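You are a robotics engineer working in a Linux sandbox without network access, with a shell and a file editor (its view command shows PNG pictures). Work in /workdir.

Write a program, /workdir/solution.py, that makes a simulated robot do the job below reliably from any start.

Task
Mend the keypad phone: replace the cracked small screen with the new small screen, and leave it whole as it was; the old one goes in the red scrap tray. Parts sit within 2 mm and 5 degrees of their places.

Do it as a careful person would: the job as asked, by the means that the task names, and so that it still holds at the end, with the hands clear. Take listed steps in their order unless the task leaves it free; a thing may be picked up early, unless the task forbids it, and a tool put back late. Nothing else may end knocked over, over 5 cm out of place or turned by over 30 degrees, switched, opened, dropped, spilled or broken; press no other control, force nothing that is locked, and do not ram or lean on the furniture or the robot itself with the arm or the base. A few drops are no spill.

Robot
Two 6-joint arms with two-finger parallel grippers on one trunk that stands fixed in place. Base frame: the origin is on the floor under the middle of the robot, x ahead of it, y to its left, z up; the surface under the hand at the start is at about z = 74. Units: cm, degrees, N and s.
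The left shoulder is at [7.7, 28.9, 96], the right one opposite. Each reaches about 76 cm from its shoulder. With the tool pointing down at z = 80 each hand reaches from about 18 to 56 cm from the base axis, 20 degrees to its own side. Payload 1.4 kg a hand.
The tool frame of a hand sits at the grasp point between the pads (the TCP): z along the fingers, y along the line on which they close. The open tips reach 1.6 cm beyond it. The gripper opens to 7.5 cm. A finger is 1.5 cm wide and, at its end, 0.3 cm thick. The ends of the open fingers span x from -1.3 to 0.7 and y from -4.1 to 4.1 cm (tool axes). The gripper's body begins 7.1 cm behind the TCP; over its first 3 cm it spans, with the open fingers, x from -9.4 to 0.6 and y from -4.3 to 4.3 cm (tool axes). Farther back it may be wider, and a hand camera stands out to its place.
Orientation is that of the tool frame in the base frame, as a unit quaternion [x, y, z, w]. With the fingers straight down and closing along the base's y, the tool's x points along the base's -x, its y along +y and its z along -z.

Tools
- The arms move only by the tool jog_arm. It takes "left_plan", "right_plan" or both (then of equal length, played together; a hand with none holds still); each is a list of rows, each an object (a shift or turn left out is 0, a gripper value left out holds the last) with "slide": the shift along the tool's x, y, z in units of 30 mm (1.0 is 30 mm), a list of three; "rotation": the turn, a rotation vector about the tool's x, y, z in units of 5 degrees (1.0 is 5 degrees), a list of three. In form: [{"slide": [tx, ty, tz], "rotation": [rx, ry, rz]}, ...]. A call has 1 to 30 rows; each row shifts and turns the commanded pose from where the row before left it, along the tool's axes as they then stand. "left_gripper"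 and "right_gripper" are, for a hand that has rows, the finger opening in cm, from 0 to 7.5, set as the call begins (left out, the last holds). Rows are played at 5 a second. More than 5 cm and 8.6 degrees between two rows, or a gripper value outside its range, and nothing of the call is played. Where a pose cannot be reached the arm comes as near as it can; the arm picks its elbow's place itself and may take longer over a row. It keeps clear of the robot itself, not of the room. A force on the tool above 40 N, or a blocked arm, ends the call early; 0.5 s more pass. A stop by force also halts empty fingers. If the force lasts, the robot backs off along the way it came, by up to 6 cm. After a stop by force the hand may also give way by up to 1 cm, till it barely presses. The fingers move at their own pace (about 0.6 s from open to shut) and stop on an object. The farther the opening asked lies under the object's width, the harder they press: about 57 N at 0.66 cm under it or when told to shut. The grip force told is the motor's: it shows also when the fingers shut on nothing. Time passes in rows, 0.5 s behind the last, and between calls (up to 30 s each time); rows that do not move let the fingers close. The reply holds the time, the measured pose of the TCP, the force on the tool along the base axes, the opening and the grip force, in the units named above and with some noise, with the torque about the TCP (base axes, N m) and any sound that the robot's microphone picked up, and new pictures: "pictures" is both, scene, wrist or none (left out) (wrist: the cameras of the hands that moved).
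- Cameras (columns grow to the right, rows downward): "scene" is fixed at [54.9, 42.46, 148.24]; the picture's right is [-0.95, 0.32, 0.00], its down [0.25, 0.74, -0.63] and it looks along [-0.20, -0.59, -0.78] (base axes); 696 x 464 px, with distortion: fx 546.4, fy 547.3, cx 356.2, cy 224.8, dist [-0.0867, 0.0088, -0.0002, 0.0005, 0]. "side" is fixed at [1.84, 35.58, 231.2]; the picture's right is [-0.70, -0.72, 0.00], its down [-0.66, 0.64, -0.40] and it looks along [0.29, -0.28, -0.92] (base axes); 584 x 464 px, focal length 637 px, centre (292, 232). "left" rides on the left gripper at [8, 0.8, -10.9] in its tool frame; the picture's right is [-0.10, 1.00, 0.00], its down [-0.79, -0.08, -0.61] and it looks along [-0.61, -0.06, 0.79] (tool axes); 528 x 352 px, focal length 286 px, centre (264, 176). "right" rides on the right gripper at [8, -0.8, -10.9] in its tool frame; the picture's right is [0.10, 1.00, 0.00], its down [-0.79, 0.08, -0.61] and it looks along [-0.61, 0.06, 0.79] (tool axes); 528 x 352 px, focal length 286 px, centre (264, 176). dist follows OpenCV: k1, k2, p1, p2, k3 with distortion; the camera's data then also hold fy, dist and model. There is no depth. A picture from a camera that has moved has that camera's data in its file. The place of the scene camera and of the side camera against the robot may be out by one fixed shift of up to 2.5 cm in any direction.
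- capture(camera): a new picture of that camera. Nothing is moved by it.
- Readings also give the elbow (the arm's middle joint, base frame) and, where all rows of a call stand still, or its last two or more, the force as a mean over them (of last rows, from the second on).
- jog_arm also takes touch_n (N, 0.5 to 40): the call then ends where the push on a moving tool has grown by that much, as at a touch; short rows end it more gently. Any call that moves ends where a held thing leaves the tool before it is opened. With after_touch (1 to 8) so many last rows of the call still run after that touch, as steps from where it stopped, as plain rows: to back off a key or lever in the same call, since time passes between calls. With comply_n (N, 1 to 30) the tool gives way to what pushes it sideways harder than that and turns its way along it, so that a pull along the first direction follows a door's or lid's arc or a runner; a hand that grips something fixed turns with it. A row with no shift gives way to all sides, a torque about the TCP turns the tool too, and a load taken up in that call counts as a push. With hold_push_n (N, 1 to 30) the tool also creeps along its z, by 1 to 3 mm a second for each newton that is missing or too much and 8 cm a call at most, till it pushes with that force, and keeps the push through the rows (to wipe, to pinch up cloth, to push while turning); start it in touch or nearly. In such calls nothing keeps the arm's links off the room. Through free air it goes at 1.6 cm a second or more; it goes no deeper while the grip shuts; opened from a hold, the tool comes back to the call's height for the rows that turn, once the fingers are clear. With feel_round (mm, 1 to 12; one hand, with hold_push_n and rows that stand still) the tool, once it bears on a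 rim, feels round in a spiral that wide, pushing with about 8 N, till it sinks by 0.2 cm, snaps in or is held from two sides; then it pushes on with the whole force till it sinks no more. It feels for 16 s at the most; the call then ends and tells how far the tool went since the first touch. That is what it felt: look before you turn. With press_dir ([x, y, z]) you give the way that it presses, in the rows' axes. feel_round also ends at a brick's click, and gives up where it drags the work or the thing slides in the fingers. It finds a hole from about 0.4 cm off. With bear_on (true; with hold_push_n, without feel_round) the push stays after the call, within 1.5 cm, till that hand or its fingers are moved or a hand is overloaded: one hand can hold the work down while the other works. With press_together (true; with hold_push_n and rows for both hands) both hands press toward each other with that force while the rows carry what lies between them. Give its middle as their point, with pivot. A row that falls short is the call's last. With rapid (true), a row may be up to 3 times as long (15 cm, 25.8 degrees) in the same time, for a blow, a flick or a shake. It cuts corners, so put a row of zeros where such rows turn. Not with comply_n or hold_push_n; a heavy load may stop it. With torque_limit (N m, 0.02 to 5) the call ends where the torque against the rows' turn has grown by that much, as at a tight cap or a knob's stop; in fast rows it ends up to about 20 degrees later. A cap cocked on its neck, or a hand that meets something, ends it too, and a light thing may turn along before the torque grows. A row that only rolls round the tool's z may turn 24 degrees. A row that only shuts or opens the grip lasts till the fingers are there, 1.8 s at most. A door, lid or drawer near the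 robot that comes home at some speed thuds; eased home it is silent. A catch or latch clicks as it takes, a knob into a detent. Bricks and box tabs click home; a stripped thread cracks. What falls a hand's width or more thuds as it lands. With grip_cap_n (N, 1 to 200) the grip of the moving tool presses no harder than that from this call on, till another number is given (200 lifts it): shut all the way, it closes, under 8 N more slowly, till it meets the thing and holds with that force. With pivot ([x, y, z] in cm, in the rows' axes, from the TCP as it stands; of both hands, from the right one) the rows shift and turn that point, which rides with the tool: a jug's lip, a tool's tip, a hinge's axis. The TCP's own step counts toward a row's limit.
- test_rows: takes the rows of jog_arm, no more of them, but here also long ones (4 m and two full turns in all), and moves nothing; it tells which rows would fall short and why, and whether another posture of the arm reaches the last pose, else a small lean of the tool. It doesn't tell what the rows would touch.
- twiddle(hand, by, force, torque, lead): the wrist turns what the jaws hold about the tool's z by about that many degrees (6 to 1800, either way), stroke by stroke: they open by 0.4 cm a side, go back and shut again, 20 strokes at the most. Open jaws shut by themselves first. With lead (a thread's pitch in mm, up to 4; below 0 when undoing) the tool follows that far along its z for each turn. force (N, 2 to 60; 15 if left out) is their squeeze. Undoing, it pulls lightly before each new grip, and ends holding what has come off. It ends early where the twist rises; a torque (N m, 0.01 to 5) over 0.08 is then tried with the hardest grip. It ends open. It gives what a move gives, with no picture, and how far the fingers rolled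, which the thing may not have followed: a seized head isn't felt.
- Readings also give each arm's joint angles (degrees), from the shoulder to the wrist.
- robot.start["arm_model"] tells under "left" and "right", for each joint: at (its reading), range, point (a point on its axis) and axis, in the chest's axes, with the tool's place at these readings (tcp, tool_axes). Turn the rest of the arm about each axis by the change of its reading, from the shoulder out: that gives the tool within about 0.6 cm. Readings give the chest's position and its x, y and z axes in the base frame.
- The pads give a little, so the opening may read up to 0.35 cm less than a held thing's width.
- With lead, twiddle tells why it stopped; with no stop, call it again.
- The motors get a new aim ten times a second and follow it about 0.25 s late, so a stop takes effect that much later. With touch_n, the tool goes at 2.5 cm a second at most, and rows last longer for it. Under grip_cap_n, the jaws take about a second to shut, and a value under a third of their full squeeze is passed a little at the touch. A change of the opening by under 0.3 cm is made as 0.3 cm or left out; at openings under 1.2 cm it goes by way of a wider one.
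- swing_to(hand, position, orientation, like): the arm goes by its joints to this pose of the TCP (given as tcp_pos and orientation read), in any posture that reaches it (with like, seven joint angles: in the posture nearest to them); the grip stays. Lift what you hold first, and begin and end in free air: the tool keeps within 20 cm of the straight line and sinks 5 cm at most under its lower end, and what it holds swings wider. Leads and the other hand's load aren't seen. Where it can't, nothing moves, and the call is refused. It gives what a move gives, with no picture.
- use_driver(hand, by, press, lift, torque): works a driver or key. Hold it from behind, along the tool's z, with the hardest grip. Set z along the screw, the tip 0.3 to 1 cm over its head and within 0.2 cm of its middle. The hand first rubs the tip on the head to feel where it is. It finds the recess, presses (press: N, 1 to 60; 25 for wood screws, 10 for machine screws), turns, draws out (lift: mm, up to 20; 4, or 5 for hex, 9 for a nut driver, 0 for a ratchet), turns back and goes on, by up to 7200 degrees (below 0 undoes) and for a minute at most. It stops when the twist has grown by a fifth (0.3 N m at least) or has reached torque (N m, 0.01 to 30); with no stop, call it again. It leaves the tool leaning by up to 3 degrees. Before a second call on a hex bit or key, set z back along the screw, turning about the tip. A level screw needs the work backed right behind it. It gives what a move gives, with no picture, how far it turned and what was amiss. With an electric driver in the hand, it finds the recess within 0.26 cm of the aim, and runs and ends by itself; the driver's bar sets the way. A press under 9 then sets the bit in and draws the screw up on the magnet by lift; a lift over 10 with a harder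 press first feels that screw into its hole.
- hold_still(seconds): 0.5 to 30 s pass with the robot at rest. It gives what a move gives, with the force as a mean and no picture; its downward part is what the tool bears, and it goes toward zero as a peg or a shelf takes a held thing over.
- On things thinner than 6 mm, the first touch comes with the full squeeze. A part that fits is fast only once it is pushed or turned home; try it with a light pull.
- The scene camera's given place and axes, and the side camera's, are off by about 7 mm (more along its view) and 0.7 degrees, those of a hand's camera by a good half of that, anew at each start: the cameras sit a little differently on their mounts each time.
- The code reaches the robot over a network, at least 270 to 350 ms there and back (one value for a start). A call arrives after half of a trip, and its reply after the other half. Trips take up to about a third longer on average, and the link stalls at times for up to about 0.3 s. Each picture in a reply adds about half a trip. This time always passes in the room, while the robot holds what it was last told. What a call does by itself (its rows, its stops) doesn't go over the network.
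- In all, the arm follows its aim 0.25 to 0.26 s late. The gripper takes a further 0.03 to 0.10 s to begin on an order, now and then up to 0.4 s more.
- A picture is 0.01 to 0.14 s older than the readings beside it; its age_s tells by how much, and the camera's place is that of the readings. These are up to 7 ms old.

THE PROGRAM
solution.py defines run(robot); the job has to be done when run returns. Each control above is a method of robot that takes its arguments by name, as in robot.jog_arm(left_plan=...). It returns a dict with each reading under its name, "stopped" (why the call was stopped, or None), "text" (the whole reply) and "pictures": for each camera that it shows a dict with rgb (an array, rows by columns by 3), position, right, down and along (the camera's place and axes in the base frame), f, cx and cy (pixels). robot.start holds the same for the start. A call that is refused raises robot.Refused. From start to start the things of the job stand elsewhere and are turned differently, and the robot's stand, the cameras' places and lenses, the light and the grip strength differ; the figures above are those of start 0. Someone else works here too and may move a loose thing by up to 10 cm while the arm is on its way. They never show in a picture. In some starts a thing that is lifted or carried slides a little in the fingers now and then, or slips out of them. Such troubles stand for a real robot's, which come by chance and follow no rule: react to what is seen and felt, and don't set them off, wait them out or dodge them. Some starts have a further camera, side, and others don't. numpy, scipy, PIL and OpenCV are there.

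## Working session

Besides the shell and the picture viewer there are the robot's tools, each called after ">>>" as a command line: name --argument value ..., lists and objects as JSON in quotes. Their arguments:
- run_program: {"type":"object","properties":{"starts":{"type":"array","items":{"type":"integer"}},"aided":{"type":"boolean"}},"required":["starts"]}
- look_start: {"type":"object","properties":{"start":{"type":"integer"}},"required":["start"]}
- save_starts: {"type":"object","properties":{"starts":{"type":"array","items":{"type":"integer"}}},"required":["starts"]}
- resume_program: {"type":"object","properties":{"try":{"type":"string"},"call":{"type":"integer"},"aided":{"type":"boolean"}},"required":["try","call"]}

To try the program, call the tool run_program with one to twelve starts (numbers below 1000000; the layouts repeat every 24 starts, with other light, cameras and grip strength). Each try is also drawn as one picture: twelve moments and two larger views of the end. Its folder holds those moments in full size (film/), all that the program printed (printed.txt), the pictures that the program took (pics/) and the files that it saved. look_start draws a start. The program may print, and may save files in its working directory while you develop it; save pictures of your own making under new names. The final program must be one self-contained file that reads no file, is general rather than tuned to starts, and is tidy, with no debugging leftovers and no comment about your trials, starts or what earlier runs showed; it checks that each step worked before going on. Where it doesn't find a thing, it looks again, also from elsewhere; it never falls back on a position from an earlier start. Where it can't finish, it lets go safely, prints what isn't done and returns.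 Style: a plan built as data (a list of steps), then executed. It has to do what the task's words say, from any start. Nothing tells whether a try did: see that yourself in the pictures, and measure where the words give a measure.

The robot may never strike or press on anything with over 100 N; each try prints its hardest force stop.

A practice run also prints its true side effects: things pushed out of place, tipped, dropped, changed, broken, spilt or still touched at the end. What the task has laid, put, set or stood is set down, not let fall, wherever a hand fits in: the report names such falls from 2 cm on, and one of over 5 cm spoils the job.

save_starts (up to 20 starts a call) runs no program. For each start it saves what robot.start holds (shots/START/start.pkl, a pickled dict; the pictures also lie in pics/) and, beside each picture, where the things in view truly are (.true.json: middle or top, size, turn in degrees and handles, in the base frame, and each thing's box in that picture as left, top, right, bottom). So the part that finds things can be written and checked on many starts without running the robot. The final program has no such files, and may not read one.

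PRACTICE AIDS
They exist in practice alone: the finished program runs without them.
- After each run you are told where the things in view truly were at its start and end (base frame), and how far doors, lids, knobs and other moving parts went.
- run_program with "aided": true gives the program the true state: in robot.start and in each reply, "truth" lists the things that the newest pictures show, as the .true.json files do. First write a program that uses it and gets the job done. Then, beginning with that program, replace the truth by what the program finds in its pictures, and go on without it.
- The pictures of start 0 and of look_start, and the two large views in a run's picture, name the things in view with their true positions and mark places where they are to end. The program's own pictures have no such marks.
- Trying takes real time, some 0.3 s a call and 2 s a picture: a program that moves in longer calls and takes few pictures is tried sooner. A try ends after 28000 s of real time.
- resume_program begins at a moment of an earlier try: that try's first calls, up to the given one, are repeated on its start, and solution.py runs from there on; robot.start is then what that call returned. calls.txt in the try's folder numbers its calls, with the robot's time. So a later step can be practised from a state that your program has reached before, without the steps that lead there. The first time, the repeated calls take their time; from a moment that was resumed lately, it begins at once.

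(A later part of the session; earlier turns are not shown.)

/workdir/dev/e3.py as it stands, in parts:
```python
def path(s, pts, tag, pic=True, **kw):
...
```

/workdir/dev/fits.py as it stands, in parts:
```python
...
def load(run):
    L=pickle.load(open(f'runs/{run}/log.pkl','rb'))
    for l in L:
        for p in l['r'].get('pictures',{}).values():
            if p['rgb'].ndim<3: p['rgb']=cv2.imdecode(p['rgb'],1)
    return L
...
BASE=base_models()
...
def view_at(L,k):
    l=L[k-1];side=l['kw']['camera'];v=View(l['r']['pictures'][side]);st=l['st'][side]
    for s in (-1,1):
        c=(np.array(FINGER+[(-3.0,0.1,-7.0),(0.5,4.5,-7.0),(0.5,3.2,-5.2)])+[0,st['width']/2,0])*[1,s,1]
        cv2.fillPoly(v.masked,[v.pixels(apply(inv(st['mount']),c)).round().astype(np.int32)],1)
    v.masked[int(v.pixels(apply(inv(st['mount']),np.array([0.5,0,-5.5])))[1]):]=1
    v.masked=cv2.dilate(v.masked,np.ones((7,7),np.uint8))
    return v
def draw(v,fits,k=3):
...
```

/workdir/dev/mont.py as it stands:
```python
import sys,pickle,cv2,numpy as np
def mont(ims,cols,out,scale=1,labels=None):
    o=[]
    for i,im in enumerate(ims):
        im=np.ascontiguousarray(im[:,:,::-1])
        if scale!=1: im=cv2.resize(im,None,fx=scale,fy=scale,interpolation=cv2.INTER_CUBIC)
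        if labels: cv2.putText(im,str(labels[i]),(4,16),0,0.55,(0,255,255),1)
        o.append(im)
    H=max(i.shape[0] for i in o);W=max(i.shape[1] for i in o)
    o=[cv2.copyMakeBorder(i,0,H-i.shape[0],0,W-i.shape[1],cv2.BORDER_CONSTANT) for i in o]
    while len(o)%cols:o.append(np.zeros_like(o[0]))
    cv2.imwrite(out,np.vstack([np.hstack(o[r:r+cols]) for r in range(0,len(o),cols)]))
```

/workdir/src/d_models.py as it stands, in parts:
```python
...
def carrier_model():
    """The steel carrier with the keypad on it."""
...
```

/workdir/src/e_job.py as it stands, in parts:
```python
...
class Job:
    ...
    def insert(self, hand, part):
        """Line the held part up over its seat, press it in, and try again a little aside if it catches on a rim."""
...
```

>>> run_program --starts '[59,123,137,118,105,116,189,177,150,110,104,144]'

```text
start 59: the program ran to its end; ended at 355 s after 236 calls; force stops 0; side effects: none; picture: runs/032_start59/film.png
truly, at the start (base frame, cm): new small screen middle [56.6, 14.2, 75.3], turned -106.0 degrees; steel carrier middle [51.0, -6.0, 76.9], turned -90.0 degrees; keypad middle [48.4, -6.0, 77.4], turned -90.0 degrees; keypad phone body middle [51.0, -6.0, 76.3], turned -90.0 degrees; blue phone cover middle [51.0, -6.0, 77.0], turned -90.0 degrees; cracked small screen middle [53.6, -6.0, 76.8], turned -90.0 degrees; red scrap tray top [45.7, -20.4, 74.4], turned -83.0 degrees; red scrap tray middle [45.7, -20.4, 74.5], turned -83.0 degrees; phone clamp middle [51.0, -6.0, 75.2], turned -90.0 degrees; blue parts tray middle [56.6, 14.2, 74.5], turned -106.0 degrees
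truly, at the end (base frame, cm): new small screen middle [53.6, -6.0, 76.8], turned -90.0 degrees; steel carrier middle [51.0, -6.0, 76.9], turned -90.0 degrees; keypad middle [48.4, -6.0, 77.4], turned -90.0 degrees; keypad phone body middle [51.0, -6.0, 76.3], turned -90.0 degrees; blue phone cover middle [51.0, -6.0, 77.0], turned -90.0 degrees; cracked small screen middle [45.9, -20.4, 74.6], turned -77.0 degrees; red scrap tray top [45.7, -20.4, 74.4], turned -83.0 degrees; red scrap tray middle [45.7, -20.4, 74.5], turned -83.0 degrees; phone clamp middle [51.0, -6.0, 75.2], turned -90.0 degrees; blue parts tray middle [56.6, 14.2, 74.5], turned -106.0 degrees
The phone is mended.

start 123: the program ran to its end; ended at 293 s after 199 calls; force stops 0; side effects: none; picture: runs/032_start123/film.png
truly, at the start (base frame, cm): new small screen middle [50.0, 12.0, 75.3], turned -100.0 degrees; steel carrier middle [51.0, -6.0, 76.9], turned -90.0 degrees; keypad middle [48.4, -6.0, 77.4], turned -90.0 degrees; keypad phone body middle [51.0, -6.0, 76.3], turned -90.0 degrees; blue phone cover middle [51.0, -6.0, 77.0], turned -90.0 degrees; cracked small screen middle [53.6, -6.0, 76.8], turned -90.0 degrees; red scrap tray top [55.5, -26.9, 74.4], turned -91.0 degrees; blue parts tray middle [50.0, 12.0, 74.5], turned -100.0 degrees; phone clamp middle [51.0, -6.0, 75.2], turned -90.0 degrees; red scrap tray middle [55.5, -26.9, 74.5], turned -91.0 degrees
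truly, at the end (base frame, cm): new small screen middle [53.6, -6.0, 76.8], turned -90.0 degrees; steel carrier middle [51.0, -6.0, 76.9], turned -90.0 degrees; keypad middle [48.4, -6.0, 77.4], turned -90.0 degrees; keypad phone body middle [51.0, -6.0, 76.3], turned -90.0 degrees; blue phone cover middle [51.0, -6.0, 77.0], turned -90.0 degrees; cracked small screen middle [55.7, -27.1, 74.6], turned -86.0 degrees; red scrap tray top [55.5, -26.9, 74.4], turned -91.0 degrees; blue parts tray middle [50.0, 12.0, 74.5], turned -100.0 degrees; red scrap tray middle [55.5, -26.9, 74.5], turned -91.0 degrees; phone clamp middle [51.0, -6.0, 75.2], turned -90.0 degrees
The phone is mended.

start 137: the program ran to its end; ended at 326 s after 212 calls; force stops 0; side effects: none; picture: runs/032_start137/film.png
truly, at the start (base frame, cm): new small screen middle [46.9, 26.3, 75.3], turned -124.0 degrees; steel carrier middle [51.0, 9.0, 76.9], turned -90.0 degrees; keypad middle [48.4, 9.0, 77.4], turned -90.0 degrees; keypad phone body middle [51.0, 9.0, 76.3], turned -90.0 degrees; blue phone cover middle [51.0, 9.0, 77.0], turned -90.0 degrees; cracked small screen middle [53.6, 9.0, 76.8], turned -90.0 degrees; red scrap tray top [46.9, -6.9, 74.4], turned -67.0 degrees; red scrap tray middle [46.9, -6.9, 74.5], turned -67.0 degrees; phone clamp middle [51.0, 9.0, 75.2], turned -90.0 degrees; blue parts tray middle [46.9, 26.3, 74.5], turned -124.0 degrees
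truly, at the end (base frame, cm): new small screen middle [53.6, 9.0, 76.8], turned -90.0 degrees; steel carrier middle [51.0, 9.0, 76.9], turned -90.0 degrees; keypad middle [48.4, 9.0, 77.4], turned -90.0 degrees; keypad phone body middle [51.0, 9.0, 76.3], turned -90.0 degrees; blue phone cover middle [51.0, 9.0, 77.0], turned -90.0 degrees; cracked small screen middle [46.9, -7.0, 74.6], turned -135.0 degrees; red scrap tray top [46.9, -6.9, 74.4], turned -67.0 degrees; blue parts tray middle [46.9, 26.3, 74.5], turned -124.0 degrees; red scrap tray middle [46.9, -6.9, 74.5], turned -67.0 degrees; phone clamp middle [51.0, 9.0, 75.2], turned -90.0 degrees
fit the new screen: the new screen is not where it was
The phone is mended.

start 118: the program ran to its end; ended at 328 s after 223 calls; force stops 0; side effects: none; picture: runs/032_start118/film.png
truly, at the start (base frame, cm): new small screen middle [50.6, 20.0, 75.3], turned -123.0 degrees; steel carrier middle [51.0, -6.0, 76.9], turned -90.0 degrees; keypad middle [48.4, -6.0, 77.4], turned -90.0 degrees; keypad phone body middle [51.0, -6.0, 76.3], turned -90.0 degrees; blue phone cover middle [51.0, -6.0, 77.0], turned -90.0 degrees; cracked small screen middle [53.6, -6.0, 76.8], turned -90.0 degrees; red scrap tray top [52.0, -25.3, 74.4], turned -91.0 degrees; red scrap tray middle [52.0, -25.3, 74.5], turned -91.0 degrees; phone clamp middle [51.0, -6.0, 75.2], turned -90.0 degrees; blue parts tray middle [50.6, 20.0, 74.5], turned -123.0 degrees
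truly, at the end (base frame, cm): new small screen middle [53.6, -6.0, 76.8], turned -90.0 degrees; steel carrier middle [51.0, -6.0, 76.9], turned -90.0 degrees; keypad middle [48.4, -6.0, 77.4], turned -90.0 degrees; keypad phone body middle [51.0, -6.0, 76.3], turned -90.0 degrees; blue phone cover middle [51.0, -6.0, 77.0], turned -90.0 degrees; cracked small screen middle [52.2, -25.3, 74.6], turned -84.0 degrees; red scrap tray top [52.0, -25.3, 74.4], turned -91.0 degrees; red scrap tray middle [52.0, -25.3, 74.5], turned -91.0 degrees; blue parts tray middle [50.6, 20.0, 74.5], turned -123.0 degrees; phone clamp middle [51.0, -6.0, 75.2], turned -90.0 degrees
The phone is mended.

start 105: the program ran to its end; ended at 360 s after 243 calls; force stops 0; side effects: none; picture: runs/032_start105/film.png
truly, at the start (base frame, cm): new small screen middle [49.4, 22.6, 75.3], turned -69.0 degrees; steel carrier middle [51.0, 4.0, 76.9], turned -90.0 degrees; keypad middle [48.4, 4.0, 77.4], turned -90.0 degrees; keypad phone body middle [51.0, 4.0, 76.3], turned -90.0 degrees; blue phone cover middle [51.0, 4.0, 77.0], turned -90.0 degrees; cracked small screen middle [53.6, 4.0, 76.8], turned -90.0 degrees; red scrap tray top [44.8, -17.0, 74.4], turned -57.0 degrees; red scrap tray middle [44.8, -17.0, 74.5], turned -57.0 degrees; phone clamp middle [51.0, 4.0, 75.2], turned -90.0 degrees; blue parts tray middle [49.4, 22.6, 74.5], turned -69.0 degrees
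truly, at the end (base frame, cm): new small screen middle [53.6, 4.0, 76.8], turned -90.0 degrees; steel carrier middle [51.0, 4.0, 76.9], turned -90.0 degrees; keypad middle [48.4, 4.0, 77.4], turned -90.0 degrees; keypad phone body middle [51.0, 4.0, 76.3], turned -90.0 degrees; blue phone cover middle [51.0, 4.0, 77.0], turned -90.0 degrees; cracked small screen middle [44.9, -17.1, 74.6], turned -71.0 degrees; red scrap tray top [44.8, -17.0, 74.4], turned -57.0 degrees; red scrap tray middle [44.8, -17.0, 74.5], turned -57.0 degrees; blue parts tray middle [49.4, 22.6, 74.5], turned -69.0 degrees; phone clamp middle [51.0, 4.0, 75.2], turned -90.0 degrees
The phone is mended.

start 116: the program ran to its end; ended at 316 s after 215 calls; force stops 0; side effects: none; picture: runs/032_start116/film.png
truly, at the start (base frame, cm): new small screen middle [43.9, 15.8, 75.3], turned -73.0 degrees; steel carrier middle [51.0, -6.0, 76.9], turned -90.0 degrees; keypad middle [48.4, -6.0, 77.4], turned -90.0 degrees; keypad phone body middle [51.0, -6.0, 76.3], turned -90.0 degrees; blue phone cover middle [51.0, -6.0, 77.0], turned -90.0 degrees; cracked small screen middle [53.6, -6.0, 76.8], turned -90.0 degrees; red scrap tray top [48.6, -31.1, 74.4], turned -62.0 degrees; blue parts tray middle [43.9, 15.8, 74.5], turned -73.0 degrees; phone clamp middle [51.0, -6.0, 75.2], turned -90.0 degrees; red scrap tray middle [48.6, -31.1, 74.5], turned -62.0 degrees
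truly, at the end (base frame, cm): new small screen middle [53.6, -6.0, 76.8], turned -90.0 degrees; steel carrier middle [51.0, -6.0, 76.9], turned -90.0 degrees; keypad middle [48.4, -6.0, 77.4], turned -90.0 degrees; keypad phone body middle [51.0, -6.0, 76.3], turned -90.0 degrees; blue phone cover middle [51.0, -6.0, 77.0], turned -90.0 degrees; cracked small screen middle [48.6, -31.0, 74.6], turned -89.0 degrees; red scrap tray top [48.6, -31.1, 74.4], turned -62.0 degrees; blue parts tray middle [43.9, 15.8, 74.5], turned -73.0 degrees; red scrap tray middle [48.6, -31.1, 74.5], turned -62.0 degrees; phone clamp middle [51.0, -6.0, 75.2], turned -90.0 degrees
The phone is mended.

start 189: the program ran to its end; ended at 348 s after 226 calls; force stops 0; side effects: none; picture: runs/032_start189/film.png
truly, at the start (base frame, cm): new small screen middle [47.5, 23.8, 75.3], turned -72.0 degrees; steel carrier middle [51.0, 4.0, 76.9], turned -90.0 degrees; keypad middle [48.4, 4.0, 77.4], turned -90.0 degrees; keypad phone body middle [51.0, 4.0, 76.3], turned -90.0 degrees; blue phone cover middle [51.0, 4.0, 77.0], turned -90.0 degrees; cracked small screen middle [53.6, 4.0, 76.8], turned -90.0 degrees; red scrap tray top [51.9, -21.3, 74.4], turned -76.0 degrees; blue parts tray middle [47.5, 23.8, 74.5], turned -72.0 degrees; phone clamp middle [51.0, 4.0, 75.2], turned -90.0 degrees; red scrap tray middle [51.9, -21.3, 74.5], turned -76.0 degrees
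truly, at the end (base frame, cm): new small screen middle [53.6, 4.0, 76.8], turned -90.0 degrees; steel carrier middle [51.0, 4.0, 76.9], turned -90.0 degrees; keypad middle [48.4, 4.0, 77.4], turned -90.0 degrees; keypad phone body middle [51.0, 4.0, 76.3], turned -90.0 degrees; blue phone cover middle [51.0, 4.0, 77.0], turned -90.0 degrees; cracked small screen middle [51.9, -21.5, 74.6], turned -79.0 degrees; red scrap tray top [51.9, -21.3, 74.4], turned -76.0 degrees; blue parts tray middle [47.5, 23.8, 74.5], turned -72.0 degrees; red scrap tray middle [51.9, -21.3, 74.5], turned -76.0 degrees; phone clamp middle [51.0, 4.0, 75.2], turned -90.0 degrees
put the carrier and the keypad back: the left hand was stopped: stopped in row 8 (left hand): the held thing left the tool; the commanded pose is now the measured one
The phone is mended.

start 177: the program ran to its end; ended at 359 s after 231 calls; force stops 0; side effects: none; picture: runs/032_start177/film.png
truly, at the start (base frame, cm): new small screen middle [49.4, 22.6, 75.3], turned -69.0 degrees; steel carrier middle [51.0, 4.0, 76.9], turned -90.0 degrees; keypad middle [48.4, 4.0, 77.4], turned -90.0 degrees; keypad phone body middle [51.0, 4.0, 76.3], turned -90.0 degrees; blue phone cover middle [51.0, 4.0, 77.0], turned -90.0 degrees; cracked small screen middle [53.6, 4.0, 76.8], turned -90.0 degrees; red scrap tray top [44.8, -17.0, 74.4], turned -57.0 degrees; red scrap tray middle [44.8, -17.0, 74.5], turned -57.0 degrees; phone clamp middle [51.0, 4.0, 75.2], turned -90.0 degrees; blue parts tray middle [49.4, 22.6, 74.5], turned -69.0 degrees
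truly, at the end (base frame, cm): new small screen middle [53.6, 4.0, 76.8], turned -90.0 degrees; steel carrier middle [51.0, 4.0, 76.9], turned -90.0 degrees; keypad middle [48.4, 4.0, 77.4], turned -90.0 degrees; keypad phone body middle [51.0, 4.0, 76.3], turned -90.0 degrees; blue phone cover middle [51.0, 4.0, 77.0], turned -90.0 degrees; cracked small screen middle [44.9, -17.3, 74.6], turned -72.0 degrees; red scrap tray top [44.8, -17.0, 74.4], turned -57.0 degrees; red scrap tray middle [44.8, -17.0, 74.5], turned -57.0 degrees; blue parts tray middle [49.4, 22.6, 74.5], turned -69.0 degrees; phone clamp middle [51.0, 4.0, 75.2], turned -90.0 degrees
The phone is mended.

start 150: the program ran to its end; ended at 388 s after 249 calls; force stops 0; side effects: none; picture: runs/032_start150/film.png
truly, at the start (base frame, cm): new small screen middle [49.3, 38.7, 75.3], turned -103.0 degrees; steel carrier middle [51.0, 14.0, 76.9], turned -90.0 degrees; keypad middle [48.4, 14.0, 77.4], turned -90.0 degrees; keypad phone body middle [51.0, 14.0, 76.3], turned -90.0 degrees; blue phone cover middle [51.0, 14.0, 77.0], turned -90.0 degrees; cracked small screen middle [53.6, 14.0, 76.8], turned -90.0 degrees; red scrap tray top [52.6, -8.9, 74.4], turned -114.0 degrees; phone clamp middle [51.0, 14.0, 75.2], turned -90.0 degrees; blue parts tray middle [49.3, 38.7, 74.5], turned -103.0 degrees; red scrap tray middle [52.6, -8.9, 74.5], turned -114.0 degrees
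truly, at the end (base frame, cm): new small screen middle [53.6, 14.0, 76.8], turned -90.0 degrees; steel carrier middle [51.0, 14.0, 76.9], turned -90.0 degrees; keypad middle [48.4, 14.0, 77.4], turned -90.0 degrees; keypad phone body middle [51.0, 14.0, 76.3], turned -90.0 degrees; blue phone cover middle [51.0, 14.0, 77.0], turned -90.0 degrees; cracked small screen middle [52.5, -9.1, 74.6], turned -64.0 degrees; red scrap tray top [52.6, -8.9, 74.4], turned -114.0 degrees; blue parts tray middle [49.3, 38.7, 74.5], turned -103.0 degrees; phone clamp middle [51.0, 14.0, 75.2], turned -90.0 degrees; red scrap tray middle [52.6, -8.9, 74.5], turned -114.0 degrees
fit the new screen: the new screen is not where it was
put the cover back: the phone is not where it was
The phone is mended.

start 110: the program ran to its end; ended at 350 s after 219 calls; force stops 0; side effects: none; picture: runs/032_start110/film.png
truly, at the start (base frame, cm): new small screen middle [47.6, 28.7, 75.3], turned -79.0 degrees; steel carrier middle [51.0, 4.0, 76.9], turned -90.0 degrees; keypad middle [48.4, 4.0, 77.4], turned -90.0 degrees; keypad phone body middle [51.0, 4.0, 76.3], turned -90.0 degrees; blue phone cover middle [51.0, 4.0, 77.0], turned -90.0 degrees; cracked small screen middle [53.6, 4.0, 76.8], turned -90.0 degrees; red scrap tray top [52.4, -13.2, 74.4], turned -82.0 degrees; red scrap tray middle [52.4, -13.2, 74.5], turned -82.0 degrees; phone clamp middle [51.0, 4.0, 75.2], turned -90.0 degrees; blue parts tray middle [47.6, 28.7, 74.5], turned -79.0 degrees; keypad phone leaflet middle [74.0, 0.3, 87.3], turned -92.0 degrees
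truly, at the end (base frame, cm): new small screen middle [53.6, 4.0, 76.8], turned -90.0 degrees; steel carrier middle [51.0, 4.0, 76.9], turned -90.0 degrees; keypad middle [48.4, 4.0, 77.4], turned -90.0 degrees; keypad phone body middle [51.0, 4.0, 76.3], turned -90.0 degrees; blue phone cover middle [51.0, 4.0, 77.0], turned -90.0 degrees; cracked small screen middle [52.7, -13.4, 74.6], turned -73.0 degrees; red scrap tray top [52.4, -13.2, 74.4], turned -82.0 degrees; blue parts tray middle [47.6, 28.7, 74.5], turned -79.0 degrees; red scrap tray middle [52.4, -13.2, 74.5], turned -82.0 degrees; phone clamp middle [51.0, 4.0, 75.2], turned -90.0 degrees
The phone is mended.

start 104: the program ran to its end; ended at 315 s after 207 calls; force stops 0; side effects: none; picture: runs/032_start104/film.png
truly, at the start (base frame, cm): new small screen middle [49.8, 17.9, 75.3], turned -69.0 degrees; keypad middle [48.4, -6.0, 77.4], turned -90.0 degrees; keypad phone body middle [51.0, -6.0, 76.3], turned -90.0 degrees; blue phone cover middle [51.0, -6.0, 77.0], turned -90.0 degrees; cracked small screen middle [53.6, -6.0, 76.8], turned -90.0 degrees; red scrap tray top [52.2, -25.2, 74.4], turned -119.0 degrees; red scrap tray middle [52.2, -25.2, 74.5], turned -119.0 degrees; blue parts tray middle [49.8, 17.9, 74.5], turned -69.0 degrees; phone clamp middle [51.0, -6.0, 75.2], turned -90.0 degrees
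truly, at the end (base frame, cm): new small screen middle [53.6, -6.0, 76.8], turned -90.0 degrees; steel carrier middle [51.0, -6.0, 76.9], turned -90.0 degrees; keypad middle [48.4, -6.0, 77.4], turned -90.0 degrees; keypad phone body middle [51.0, -6.0, 76.3], turned -90.0 degrees; blue phone cover middle [51.0, -6.0, 77.0], turned -90.0 degrees; cracked small screen middle [52.2, -25.3, 74.6], turned -86.0 degrees; red scrap tray top [52.2, -25.2, 74.4], turned -119.0 degrees; red scrap tray middle [52.2, -25.2, 74.5], turned -119.0 degrees; blue parts tray middle [49.8, 17.9, 74.5], turned -69.0 degrees; phone clamp middle [51.0, -6.0, 75.2], turned -90.0 degrees
The phone is mended.

start 144: the program ran to its end; ended at 307 s after 218 calls; force stops 0; side effects: none; picture: runs/032_start144/film.png
truly, at the start (base frame, cm): new small screen middle [45.9, 14.4, 75.3], turned -119.0 degrees; steel carrier middle [51.0, -6.0, 76.9], turned -90.0 degrees; keypad middle [48.4, -6.0, 77.4], turned -90.0 degrees; keypad phone body middle [51.0, -6.0, 76.3], turned -90.0 degrees; blue phone cover middle [51.0, -6.0, 77.0], turned -90.0 degrees; cracked small screen middle [53.6, -6.0, 76.8], turned -90.0 degrees; red scrap tray top [51.7, -27.1, 74.4], turned -114.0 degrees; blue parts tray middle [45.9, 14.4, 74.5], turned -119.0 degrees; red scrap tray middle [51.7, -27.1, 74.5], turned -114.0 degrees; phone clamp middle [51.0, -6.0, 75.2], turned -90.0 degrees
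truly, at the end (base frame, cm): new small screen middle [53.6, -6.0, 76.8], turned -90.0 degrees; steel carrier middle [51.0, -6.0, 76.9], turned -90.0 degrees; keypad middle [48.4, -6.0, 77.4], turned -90.0 degrees; keypad phone body middle [51.0, -6.0, 76.3], turned -90.0 degrees; blue phone cover middle [51.0, -6.0, 77.0], turned -90.0 degrees; cracked small screen middle [51.9, -27.3, 74.6], turned -86.0 degrees; red scrap tray top [51.7, -27.1, 74.4], turned -114.0 degrees; blue parts tray middle [45.9, 14.4, 74.5], turned -119.0 degrees; red scrap tray middle [51.7, -27.1, 74.5], turned -114.0 degrees; phone clamp middle [51.0, -6.0, 75.2], turned -90.0 degrees
The phone is mended.
```

```bash
cd /workdir && cat dev/evalspot.txt; for r in 032_start189 032_start150 026_start64; do echo "--- $r"; grep -v "TEXT \[''\]" runs/$r/trace.txt | grep -B7 -A9 -E "TROUBLE the (left hand was|phone is not|carrier has)" | cut -c1-175; done
```

```text
106 true pct [0.41 0.5  0.52 0.53 0.56 0.59 0.63] decoy [0.18 0.19 0.21 0.32 0.35] lost 0
(30, 20, 'right') [50.2   0.41  0.18 31.25 19.75]
(59, 17, 'left') [49.08  0.42  0.18 27.   13.75]
(33, 3, 'left') [ 39.32   0.5    0.18  65.75 -20.25]
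(31, 3, 'left') [ 40.04   0.52   0.32  55.5  -48.  ]
104 true pct [0.37 0.38 0.4  0.41 0.44 0.49 0.71] decoy [0.23 0.26 0.28 0.29 0.3 ] lost 0
(26, 7, 'left') [55.06  0.37  0.23 33.75 15.25]
(64, 5, 'left') [ 35.63   0.38   0.28  65.75 -29.25]
(22, 7, 'left') [ 59.94   0.38   0.23  29.75 -19.25]
(64, 7, 'left') [48.91  0.39  0.23 35.5  17.75]
--- 032_start189
#143 see carrier 0.82 tip [ 0.04 -0.21  1.3   0.08  0.08 -0.11] at [36.    7.   74.06 -0.    0.02  0.36] 
#145 see carrier 0.81 tip [-0.03  0.06  0.06  0.09  0.05 -0.1 ] at [35.99  6.99 74.06 -0.    0.02  0.38] 
#147 see carrier 0.80 tip [-0.01  0.04  0.05  0.19  0.09 -0.13] at [35.99  6.99 74.06 -0.01  0.02  0.34] 
#148 grip 3.94 50.3
#150 held carrier 0.70  [ 0.04 -0.    0.01 -0.34 -0.17 -0.28] w 3.94 
#150 == insert left carrier
#151    TEXT ['stopped in row 8 (left hand): the held thing left the tool; the commanded pose is now the '] [-1.1, 1.6, 1.0]
#151 !!TROUBLE the left hand was stopped: stopped in row 8 (left hand): the held thing left the tool; the commanded pose is now the measured one
#152 == find carrier left
#154 spot left carrier [42.25  8.   75.2   0.  ]
#156 spot left carrier [42.   8.  75.2  6. ]
#156 see carrier 0.85 tip [ -1.88   0.54   9.66  12.79   8.69 -35.45] at [ 42.47   7.5   74.87 -14.25  -4.78   4.14] 
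#156   framed 1.00
#156 identify carrier True need 0.8
#156 == pick left carrier 
#158 see carrier 0.81 tip [ 0.14 -1.11  3.44 -0.79  0.61 -0.54] at [ 42.43   7.59  74.86 -13.78  -5.04   4.53] 
#160 see carrier 0.82 tip [ 0.09 -0.35  1.15 -0.15  0.22 -0.12] at [ 42.42   7.59  74.86 -13.78  -5.04   4.53] 
--- 032_start150
#185 == insert left cover
#187 held cover 0.91  [-0.02 -0.01 -0.02 -0.03  0.03 -0.07] w 4.69 
#187 see phone 0.71  at [52.04 12.89 73.98  0.   -0.04  2.01] cover [-1.17  5.74  1.73 -0.32  0.03  0.24] F [-1.5, 0.8, 1.1] 
#189 held cover 0.96  [-0.02 -0.01 -0.04 -0.07  0.07 -0.09] w 4.69 
#189 see phone 0.69  cover [ 0.06  0.15  1.8  -0.38  0.07  0.03] F [-1.6, 0.9, -0.2] 
#191 held cover 0.99  [-0.02 -0.01 -0.03 -0.1   0.06 -0.09] w 4.69 
#191 see phone 0.00  cover [-0.11  0.02  0.76 -0.02  0.06 -0.13] F [0.0, 0.5, 1.2] 
#191 !!TROUBLE the phone is not where it was
#192 free [36.75  1.  ]
#192 == set_down left cover 
#194 held cover 1.00  [-0.02 -0.01 -0.03 -0.16  0.01 -0.1 ] w 4.69 
#195    TEXT ['stopped in row 9 (left hand): the force on the tool changed by as much as was asked; the c'] [0.2, -0.1, 0.4]
#196 held cover 0.99  [ 0.   -0.01 -0.04 -0.24 -0.08 -0.13] w 4.69 
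#201 see cover 1.00 tip [0.02 0.01 3.55 0.37 0.28 0.42] at [36.81  0.99 73.99 -0.    0.   -0.08] 
#201 == find phone left
#203 spot left phone [52.25 13.   74.    0.  ]
#205 spot left phone [52.25 13.   74.    0.  ]
--- 026_start64
#146 held carrier 0.39  [ 0.07 -0.01  0.03  0.09 -0.03 -0.12] w 3.96 
#146 == insert left carrier
#148 held carrier 0.35  [ 0.09 -0.02  0.01  0.06  0.02 -0.22] w 3.96 
#148 see phone 0.95  at [52.25  3.61 73.97 -0.03 -0.01  1.45] carrier [-1.23  5.61  1.28  0.45 -0.04  0.14] F [-2.0, 0.2, 0.5] 
#150 held carrier 0.47  [ 0.07 -0.01  0.02  0.06  0.09 -0.1 ] w 3.96 
#150 see phone 0.94  carrier [ 0.13  0.26  1.36  0.38  0.1  -0.03] F [-2.1, 0.6, -1.0] 
#152 held carrier 0.38 NONE [ 0.07 -0.01  0.02  0.06  0.09 -0.1 ] w 3.96 
#152 !!TROUBLE the carrier has turned in the fingers
#153 free [35.5   0.25]
#153 == set_down left carrier 
#155 held carrier 0.38  [ 0.08 -0.01  0.03  0.03 -0.1  -0.1 ] w 3.96 
#156    TEXT ['stopped in row 9 (left hand): the force on the tool changed by as much as was asked; the c'] [0.3, -0.9, 0.1]
#157 held carrier 0.42  [ 0.07 -0.01  0.03  0.01 -0.09 -0.09] w 3.96 
#162 see carrier 0.68 tip [-0.25  0.2   3.37  0.25  0.4   0.01] at [35.52  0.12 74.02  0.    0.    0.05] 
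#162 == pick left carrier 
#164 see carrier 0.68 tip [ 0.12 -0.17  3.89 -0.05 -0.    0.46] at [35.5   0.12 74.02  0.    0.   -0.1 ] 
#166 see carrier 0.66 tip [-0.03 -0.03  1.3   0.08 -0.02  0.08] at [35.5   0.12 74.02  0.    0.   -0.09] 
```

```bash
cd /workdir && python dev/fits.py 032_start150:189+191,026_start64:150+152 0,260,100,420 3
```

```text
(no output)
```

View /workdir/pics/a.png

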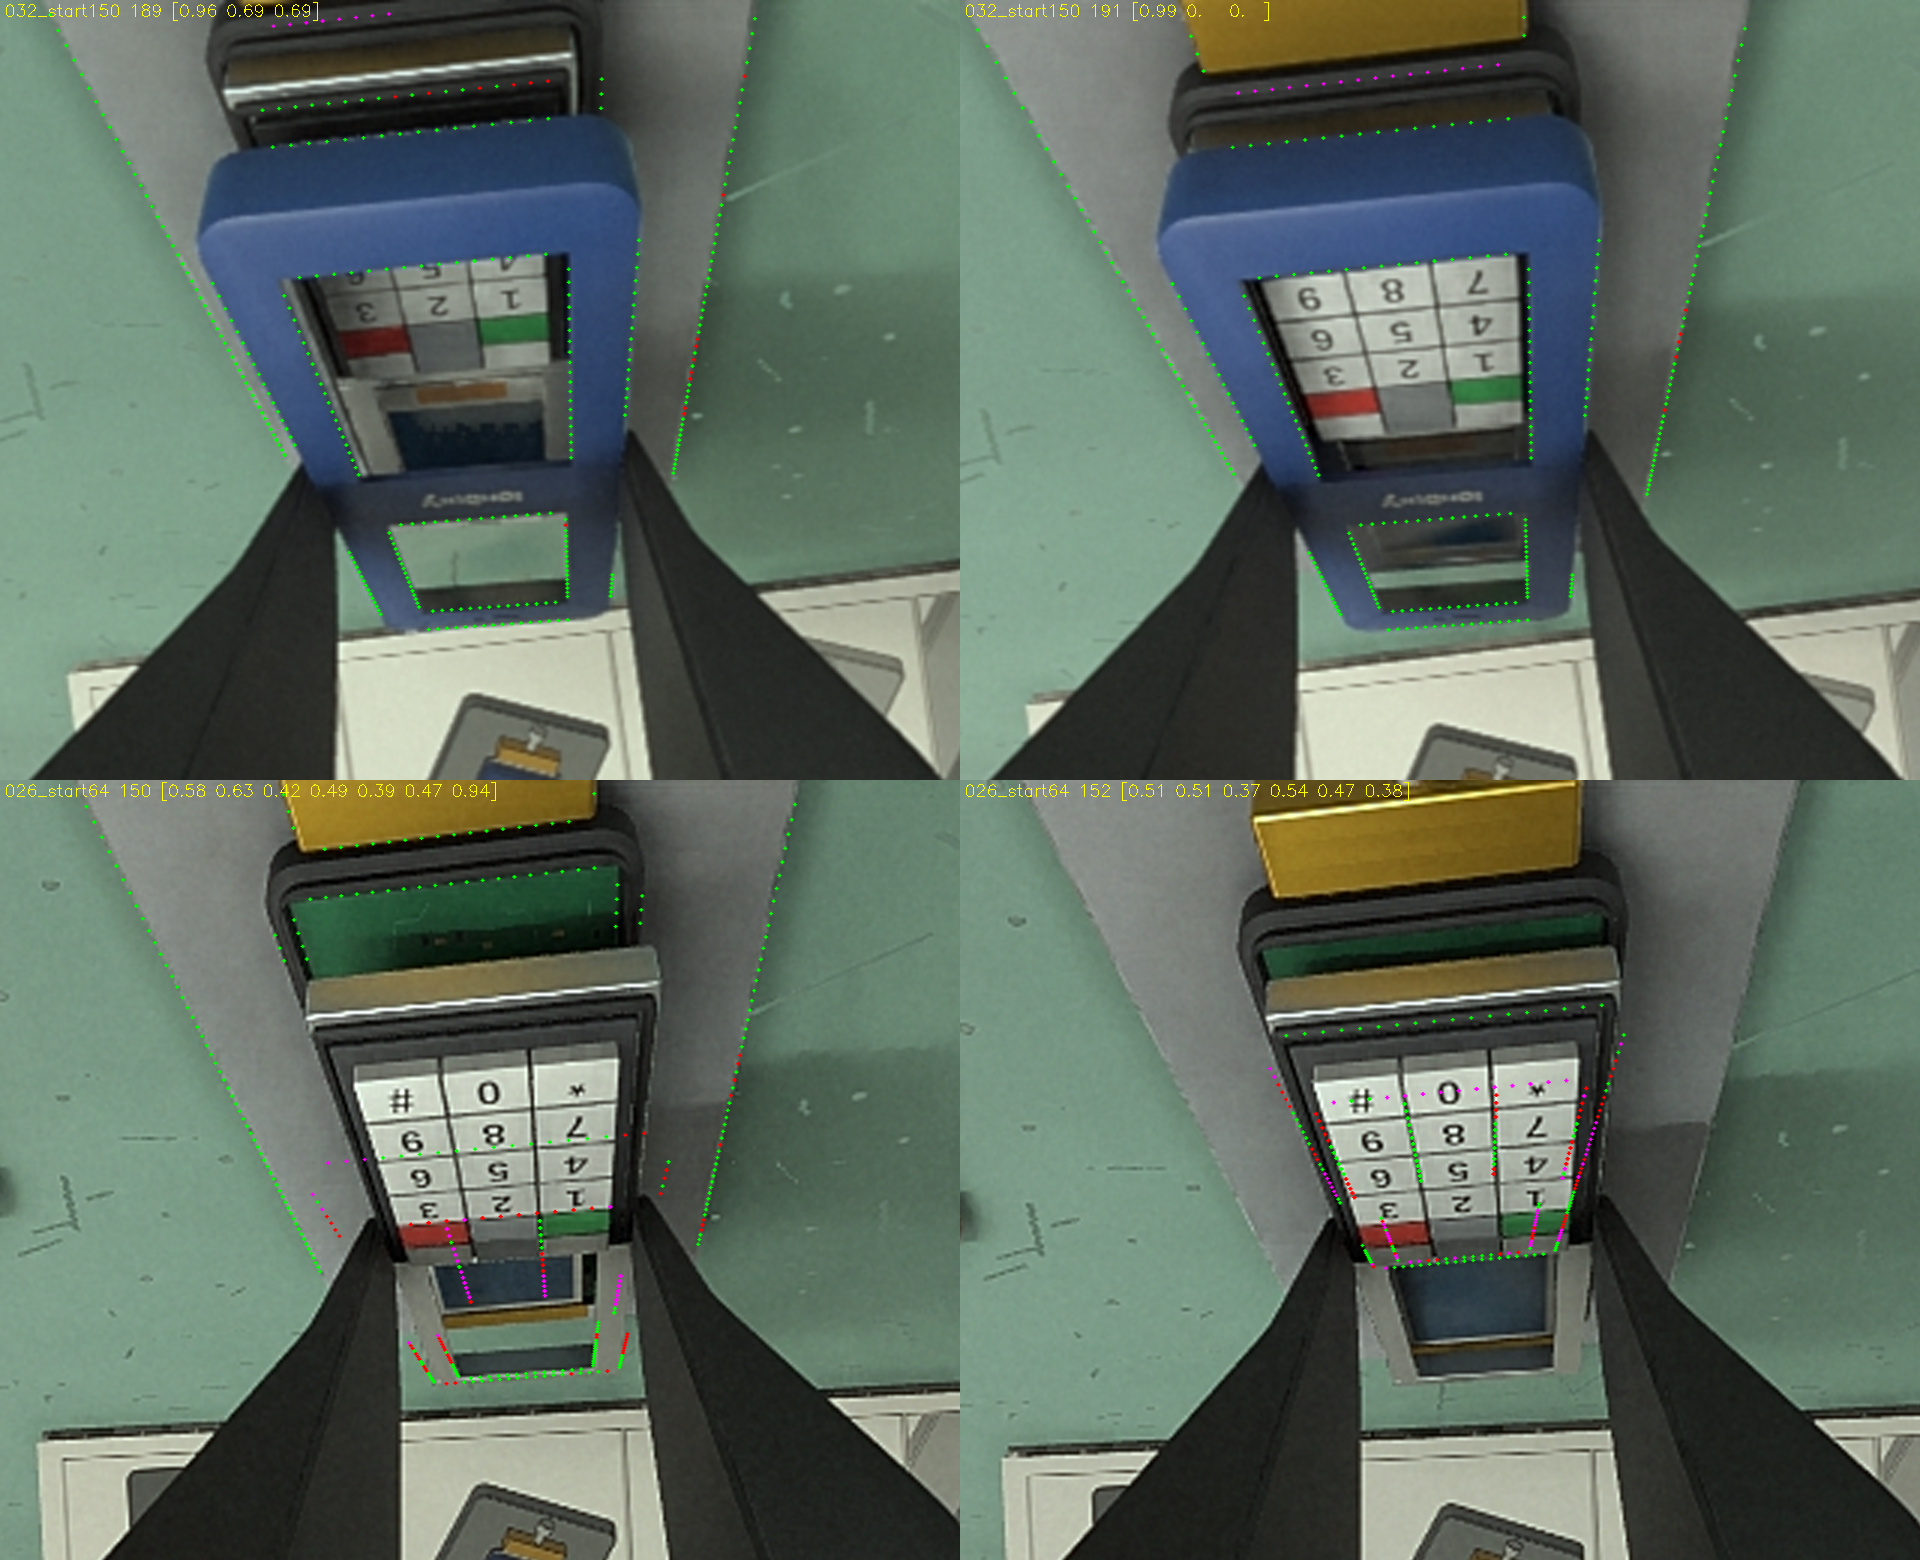

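```bash
cd /workdir && cat > dev/fit1.py <<'E'
# draws chosen fits: run:call:index,...
import sys;sys.path.insert(0,'dev')
from fits import *
BASE['carrier']=carrier_model()
ims,lab=[],[]
y0,y1,x0,x1=map(int,sys.argv[2].split(','));k=int(sys.argv[3]);Ls={}
for item in sys.argv[1].split(','):
    run,c,idx=item.split(':');L=Ls.setdefault(run,None) or load(run);Ls[run]=L;c=int(c);v=view_at(L,c)
    fits=L[c-1]['fits']
    ims.append(draw(v,[fits[int(i)] for i in idx.split('+')],k)[y0*k:y1*k,x0*k:x1*k]);lab.append('%s %d %s'%(run,c,np.round([f['share'] for f in fits],2)))
mont(ims,max(1,2000//((x1-x0)*k)),'pics/a.png',1,lab)
E
python dev/fit1.py 032_start150:187:1,032_start150:189:1,026_start64:152:0,026_start64:148:0 0,240,100,420 3; python - <<'E'
import sys;sys.path.insert(0,'/workdir/dev')
from fits import *
L=load('032_start150')
for k in 187,189,191:
    for f in L[k-1]['fits']: print(k,f['made'][0][0],round(f['share'],2),inv(f['T'])[:3,3].round(2))
E
```

```text
187 cover 0.91 [-11.49   1.1    8.22]
187 phone 0.71 [-12.66   6.84  12.4 ]
187 phone 0.71 [-12.66   6.84  12.4 ]
189 cover 0.96 [-11.5    1.1    8.23]
189 phone 0.69 [-11.43   1.29  12.48]
189 phone 0.69 [-11.43   1.29  12.48]
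191 cover 0.99 [-11.49   1.09   8.23]
191 phone 0.0 [-11.58   1.14  11.46]
191 phone 0.0 [-11.58   1.14  11.46]
```

View /workdir/pics/a.png

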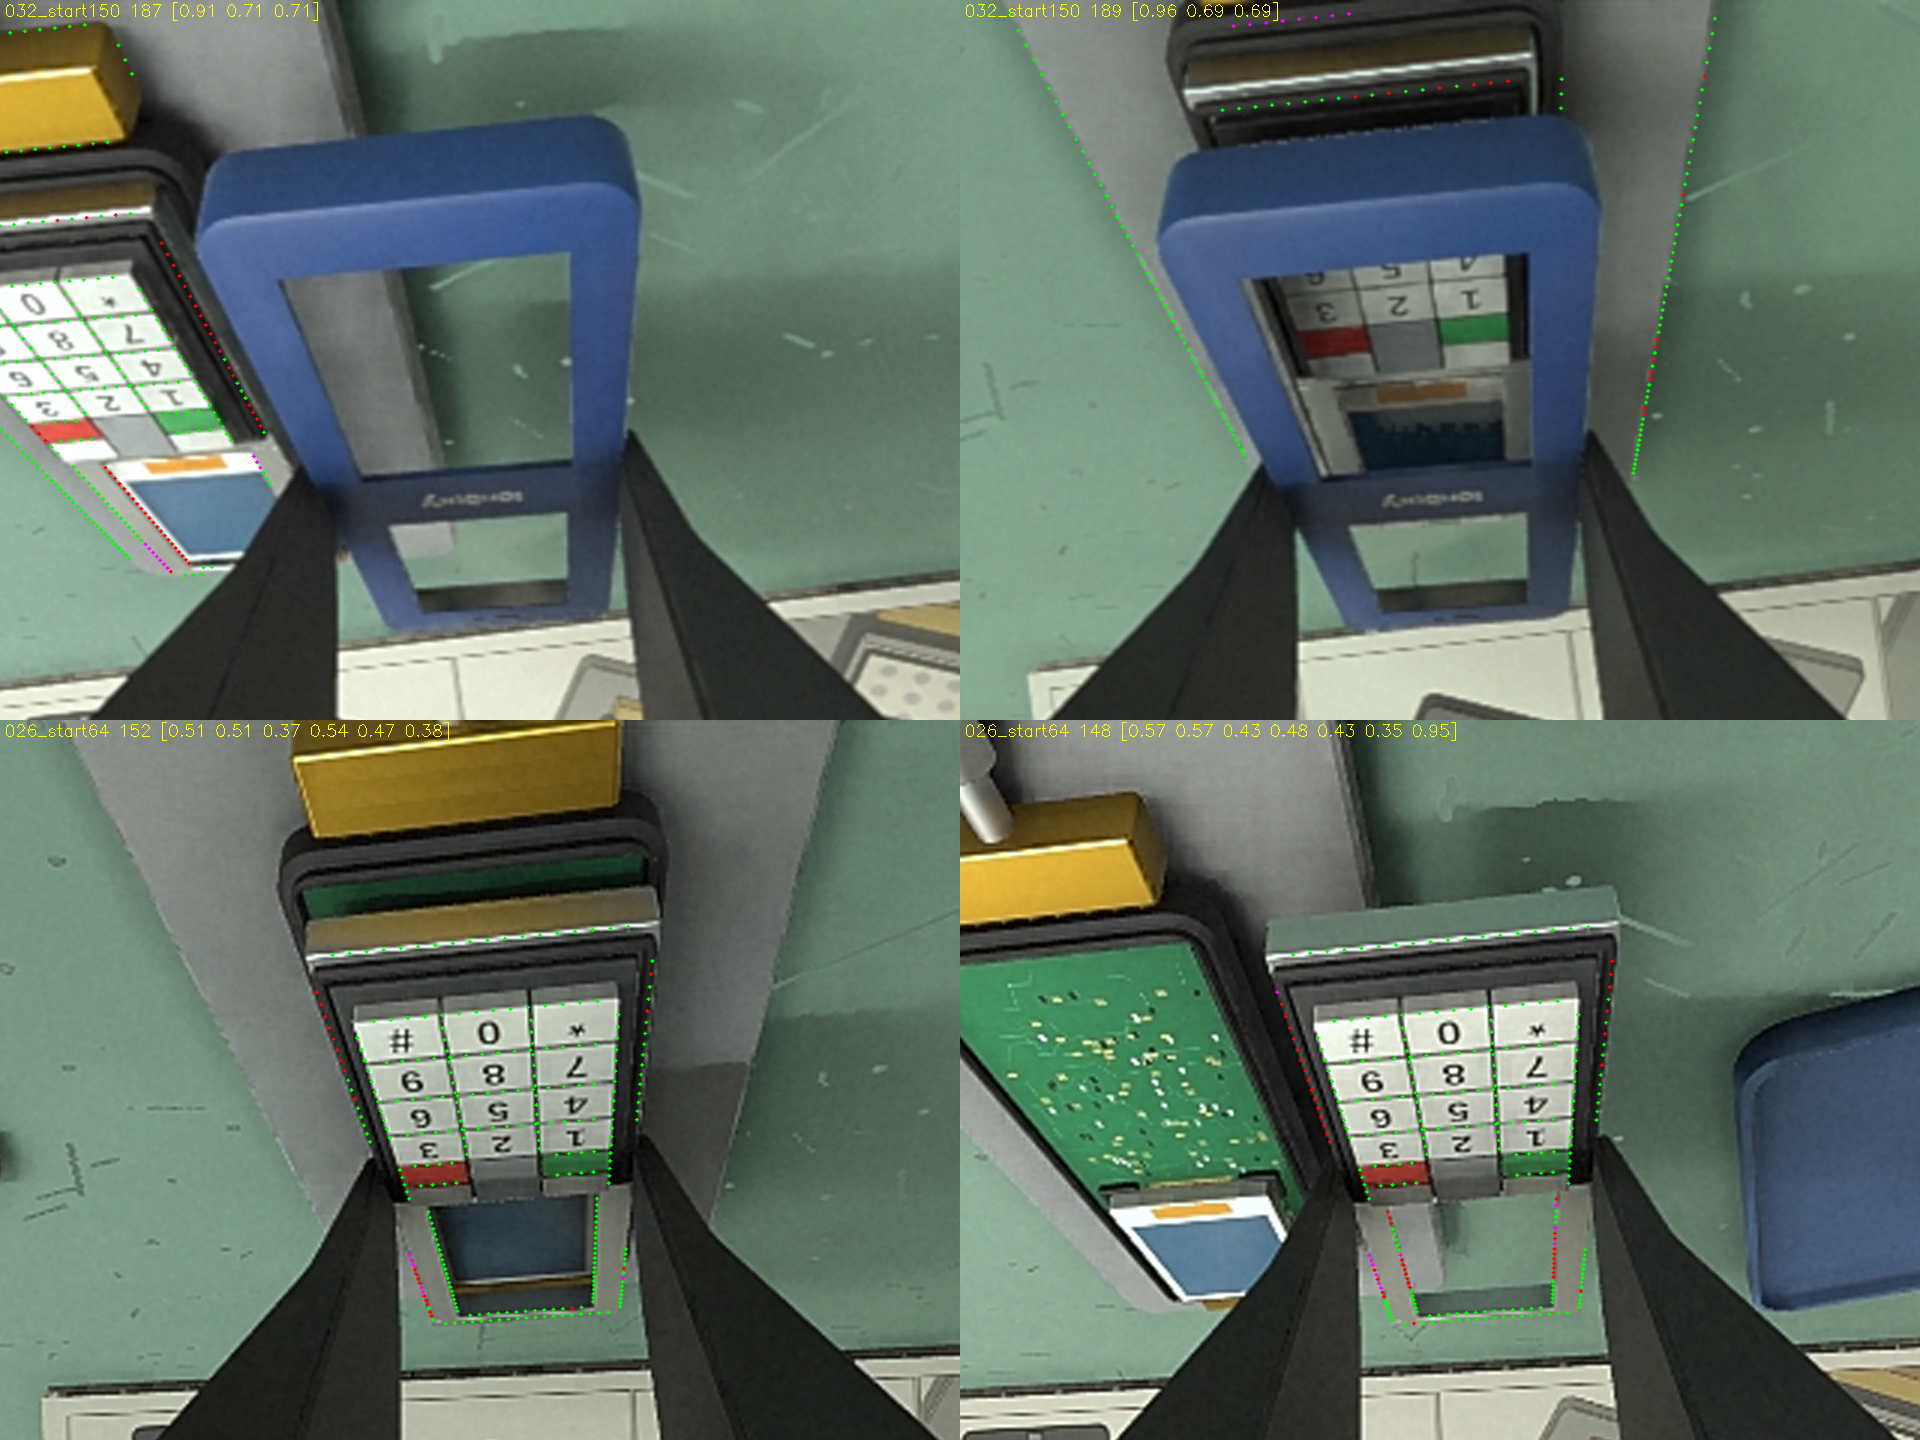

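```bash
cd /workdir && cat dev/evalspot.txt | tail -7; cat > dev/shares.py <<'E'
import sys,glob,pickle,numpy as np,collections
np.set_printoptions(precision=2,suppress=True,linewidth=170)
S=collections.defaultdict(dict)
for pre in sys.argv[1:]:
  for f in sorted(glob.glob(f'runs/{pre}*/log.pkl')):
    L=pickle.load(open(f,'rb')); run=f.split('/')[1]
    for k,l in enumerate(L,1):
        by=collections.defaultdict(list)
        for x in l['fits']:
            name=x['made'][0][0]; side=l['kw'].get('camera')
            held=side and name!='phone' and name!='scrap tray' and abs(l['st'][side]['width']-{'cover':4.7,'carrier':3.96}.get(name,3.1))<.2
            by[name+(' held' if held else '')].append(x['share'])
        for n,v in by.items(): S[n].setdefault(run,[]).append((max(v),k))
for n,d in S.items():
    allv=np.array([v for vs in d.values() for v,k in vs])
    worst=sorted((round(float(np.percentile([v for v,k in vs],20)),2),r[:3]+'_'+r[9:]) for r,vs in d.items())[:5]
    print('%-20s'%n,len(allv),np.percentile(allv,[1,5,25,50]),worst)
E
python dev/shares.py 023 025 026 032
```

```text
(33, 3, 'left') [ 39.32   0.5    0.18  65.75 -20.25]
(31, 3, 'left') [ 40.04   0.52   0.32  55.5  -48.  ]
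104 true pct [0.37 0.38 0.4  0.41 0.44 0.49 0.71] decoy [0.23 0.26 0.28 0.29 0.3 ] lost 0
(26, 7, 'left') [55.06  0.37  0.23 33.75 15.25]
(64, 5, 'left') [ 35.63   0.38   0.28  65.75 -29.25]
(22, 7, 'left') [ 59.94   0.38   0.23  29.75 -19.25]
(64, 7, 'left') [48.91  0.39  0.23 35.5  17.75]
phone                1436 [0.75 0.8  0.91 0.96] [(0.8, '032_137'), (0.83, '026_55'), (0.87, '023_39'), (0.88, '032_189'), (0.89, '025_44')]
new screen           345 [0.17 0.2  0.98 1.  ] [(0.19, '026_59'), (0.26, '032_110'), (0.63, '032_137'), (0.72, '032_150'), (0.75, '026_62')]
scrap tray           138 [0.32 0.86 1.   1.  ] [(0.62, '025_44'), (0.81, '032_116'), (0.86, '023_41'), (0.86, '032_144'), (0.9, '026_72')]
cover held           369 [0.72 0.8  0.91 0.96] [(0.77, '026_57'), (0.77, '032_104'), (0.77, '032_105'), (0.79, '032_110'), (0.8, '032_118')]
cover                237 [0.84 0.88 0.97 1.  ] [(0.85, '032_137'), (0.86, '032_110'), (0.88, '023_41'), (0.88, '025_50'), (0.88, '032_104')]
carrier held         392 [0.57 0.63 0.71 0.75] [(0.57, '026_64'), (0.63, '023_41'), (0.64, '026_72'), (0.66, '023_33'), (0.66, '026_61')]
carrier              222 [0.63 0.68 0.76 0.82] [(0.63, '026_64'), (0.67, '032_144'), (0.68, '023_37'), (0.68, '026_61'), (0.69, '026_72')]
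cracked screen held  203 [0.79 0.87 1.   1.  ] [(0.87, '026_72'), (0.9, '032_104'), (0.91, '032_137'), (0.92, '023_32'), (0.92, '025_50')]
cracked screen       162 [0.92 0.96 0.98 0.99] [(0.94, '032_105'), (0.95, '026_58'), (0.96, '032_137'), (0.97, '026_62'), (0.98, '023_31')]
new screen held      309 [0.93 1.   1.   1.  ] [(0.98, '025_48'), (0.99, '032_144'), (1.0, '023_31'), (1.0, '023_32'), (1.0, '023_33')]
```

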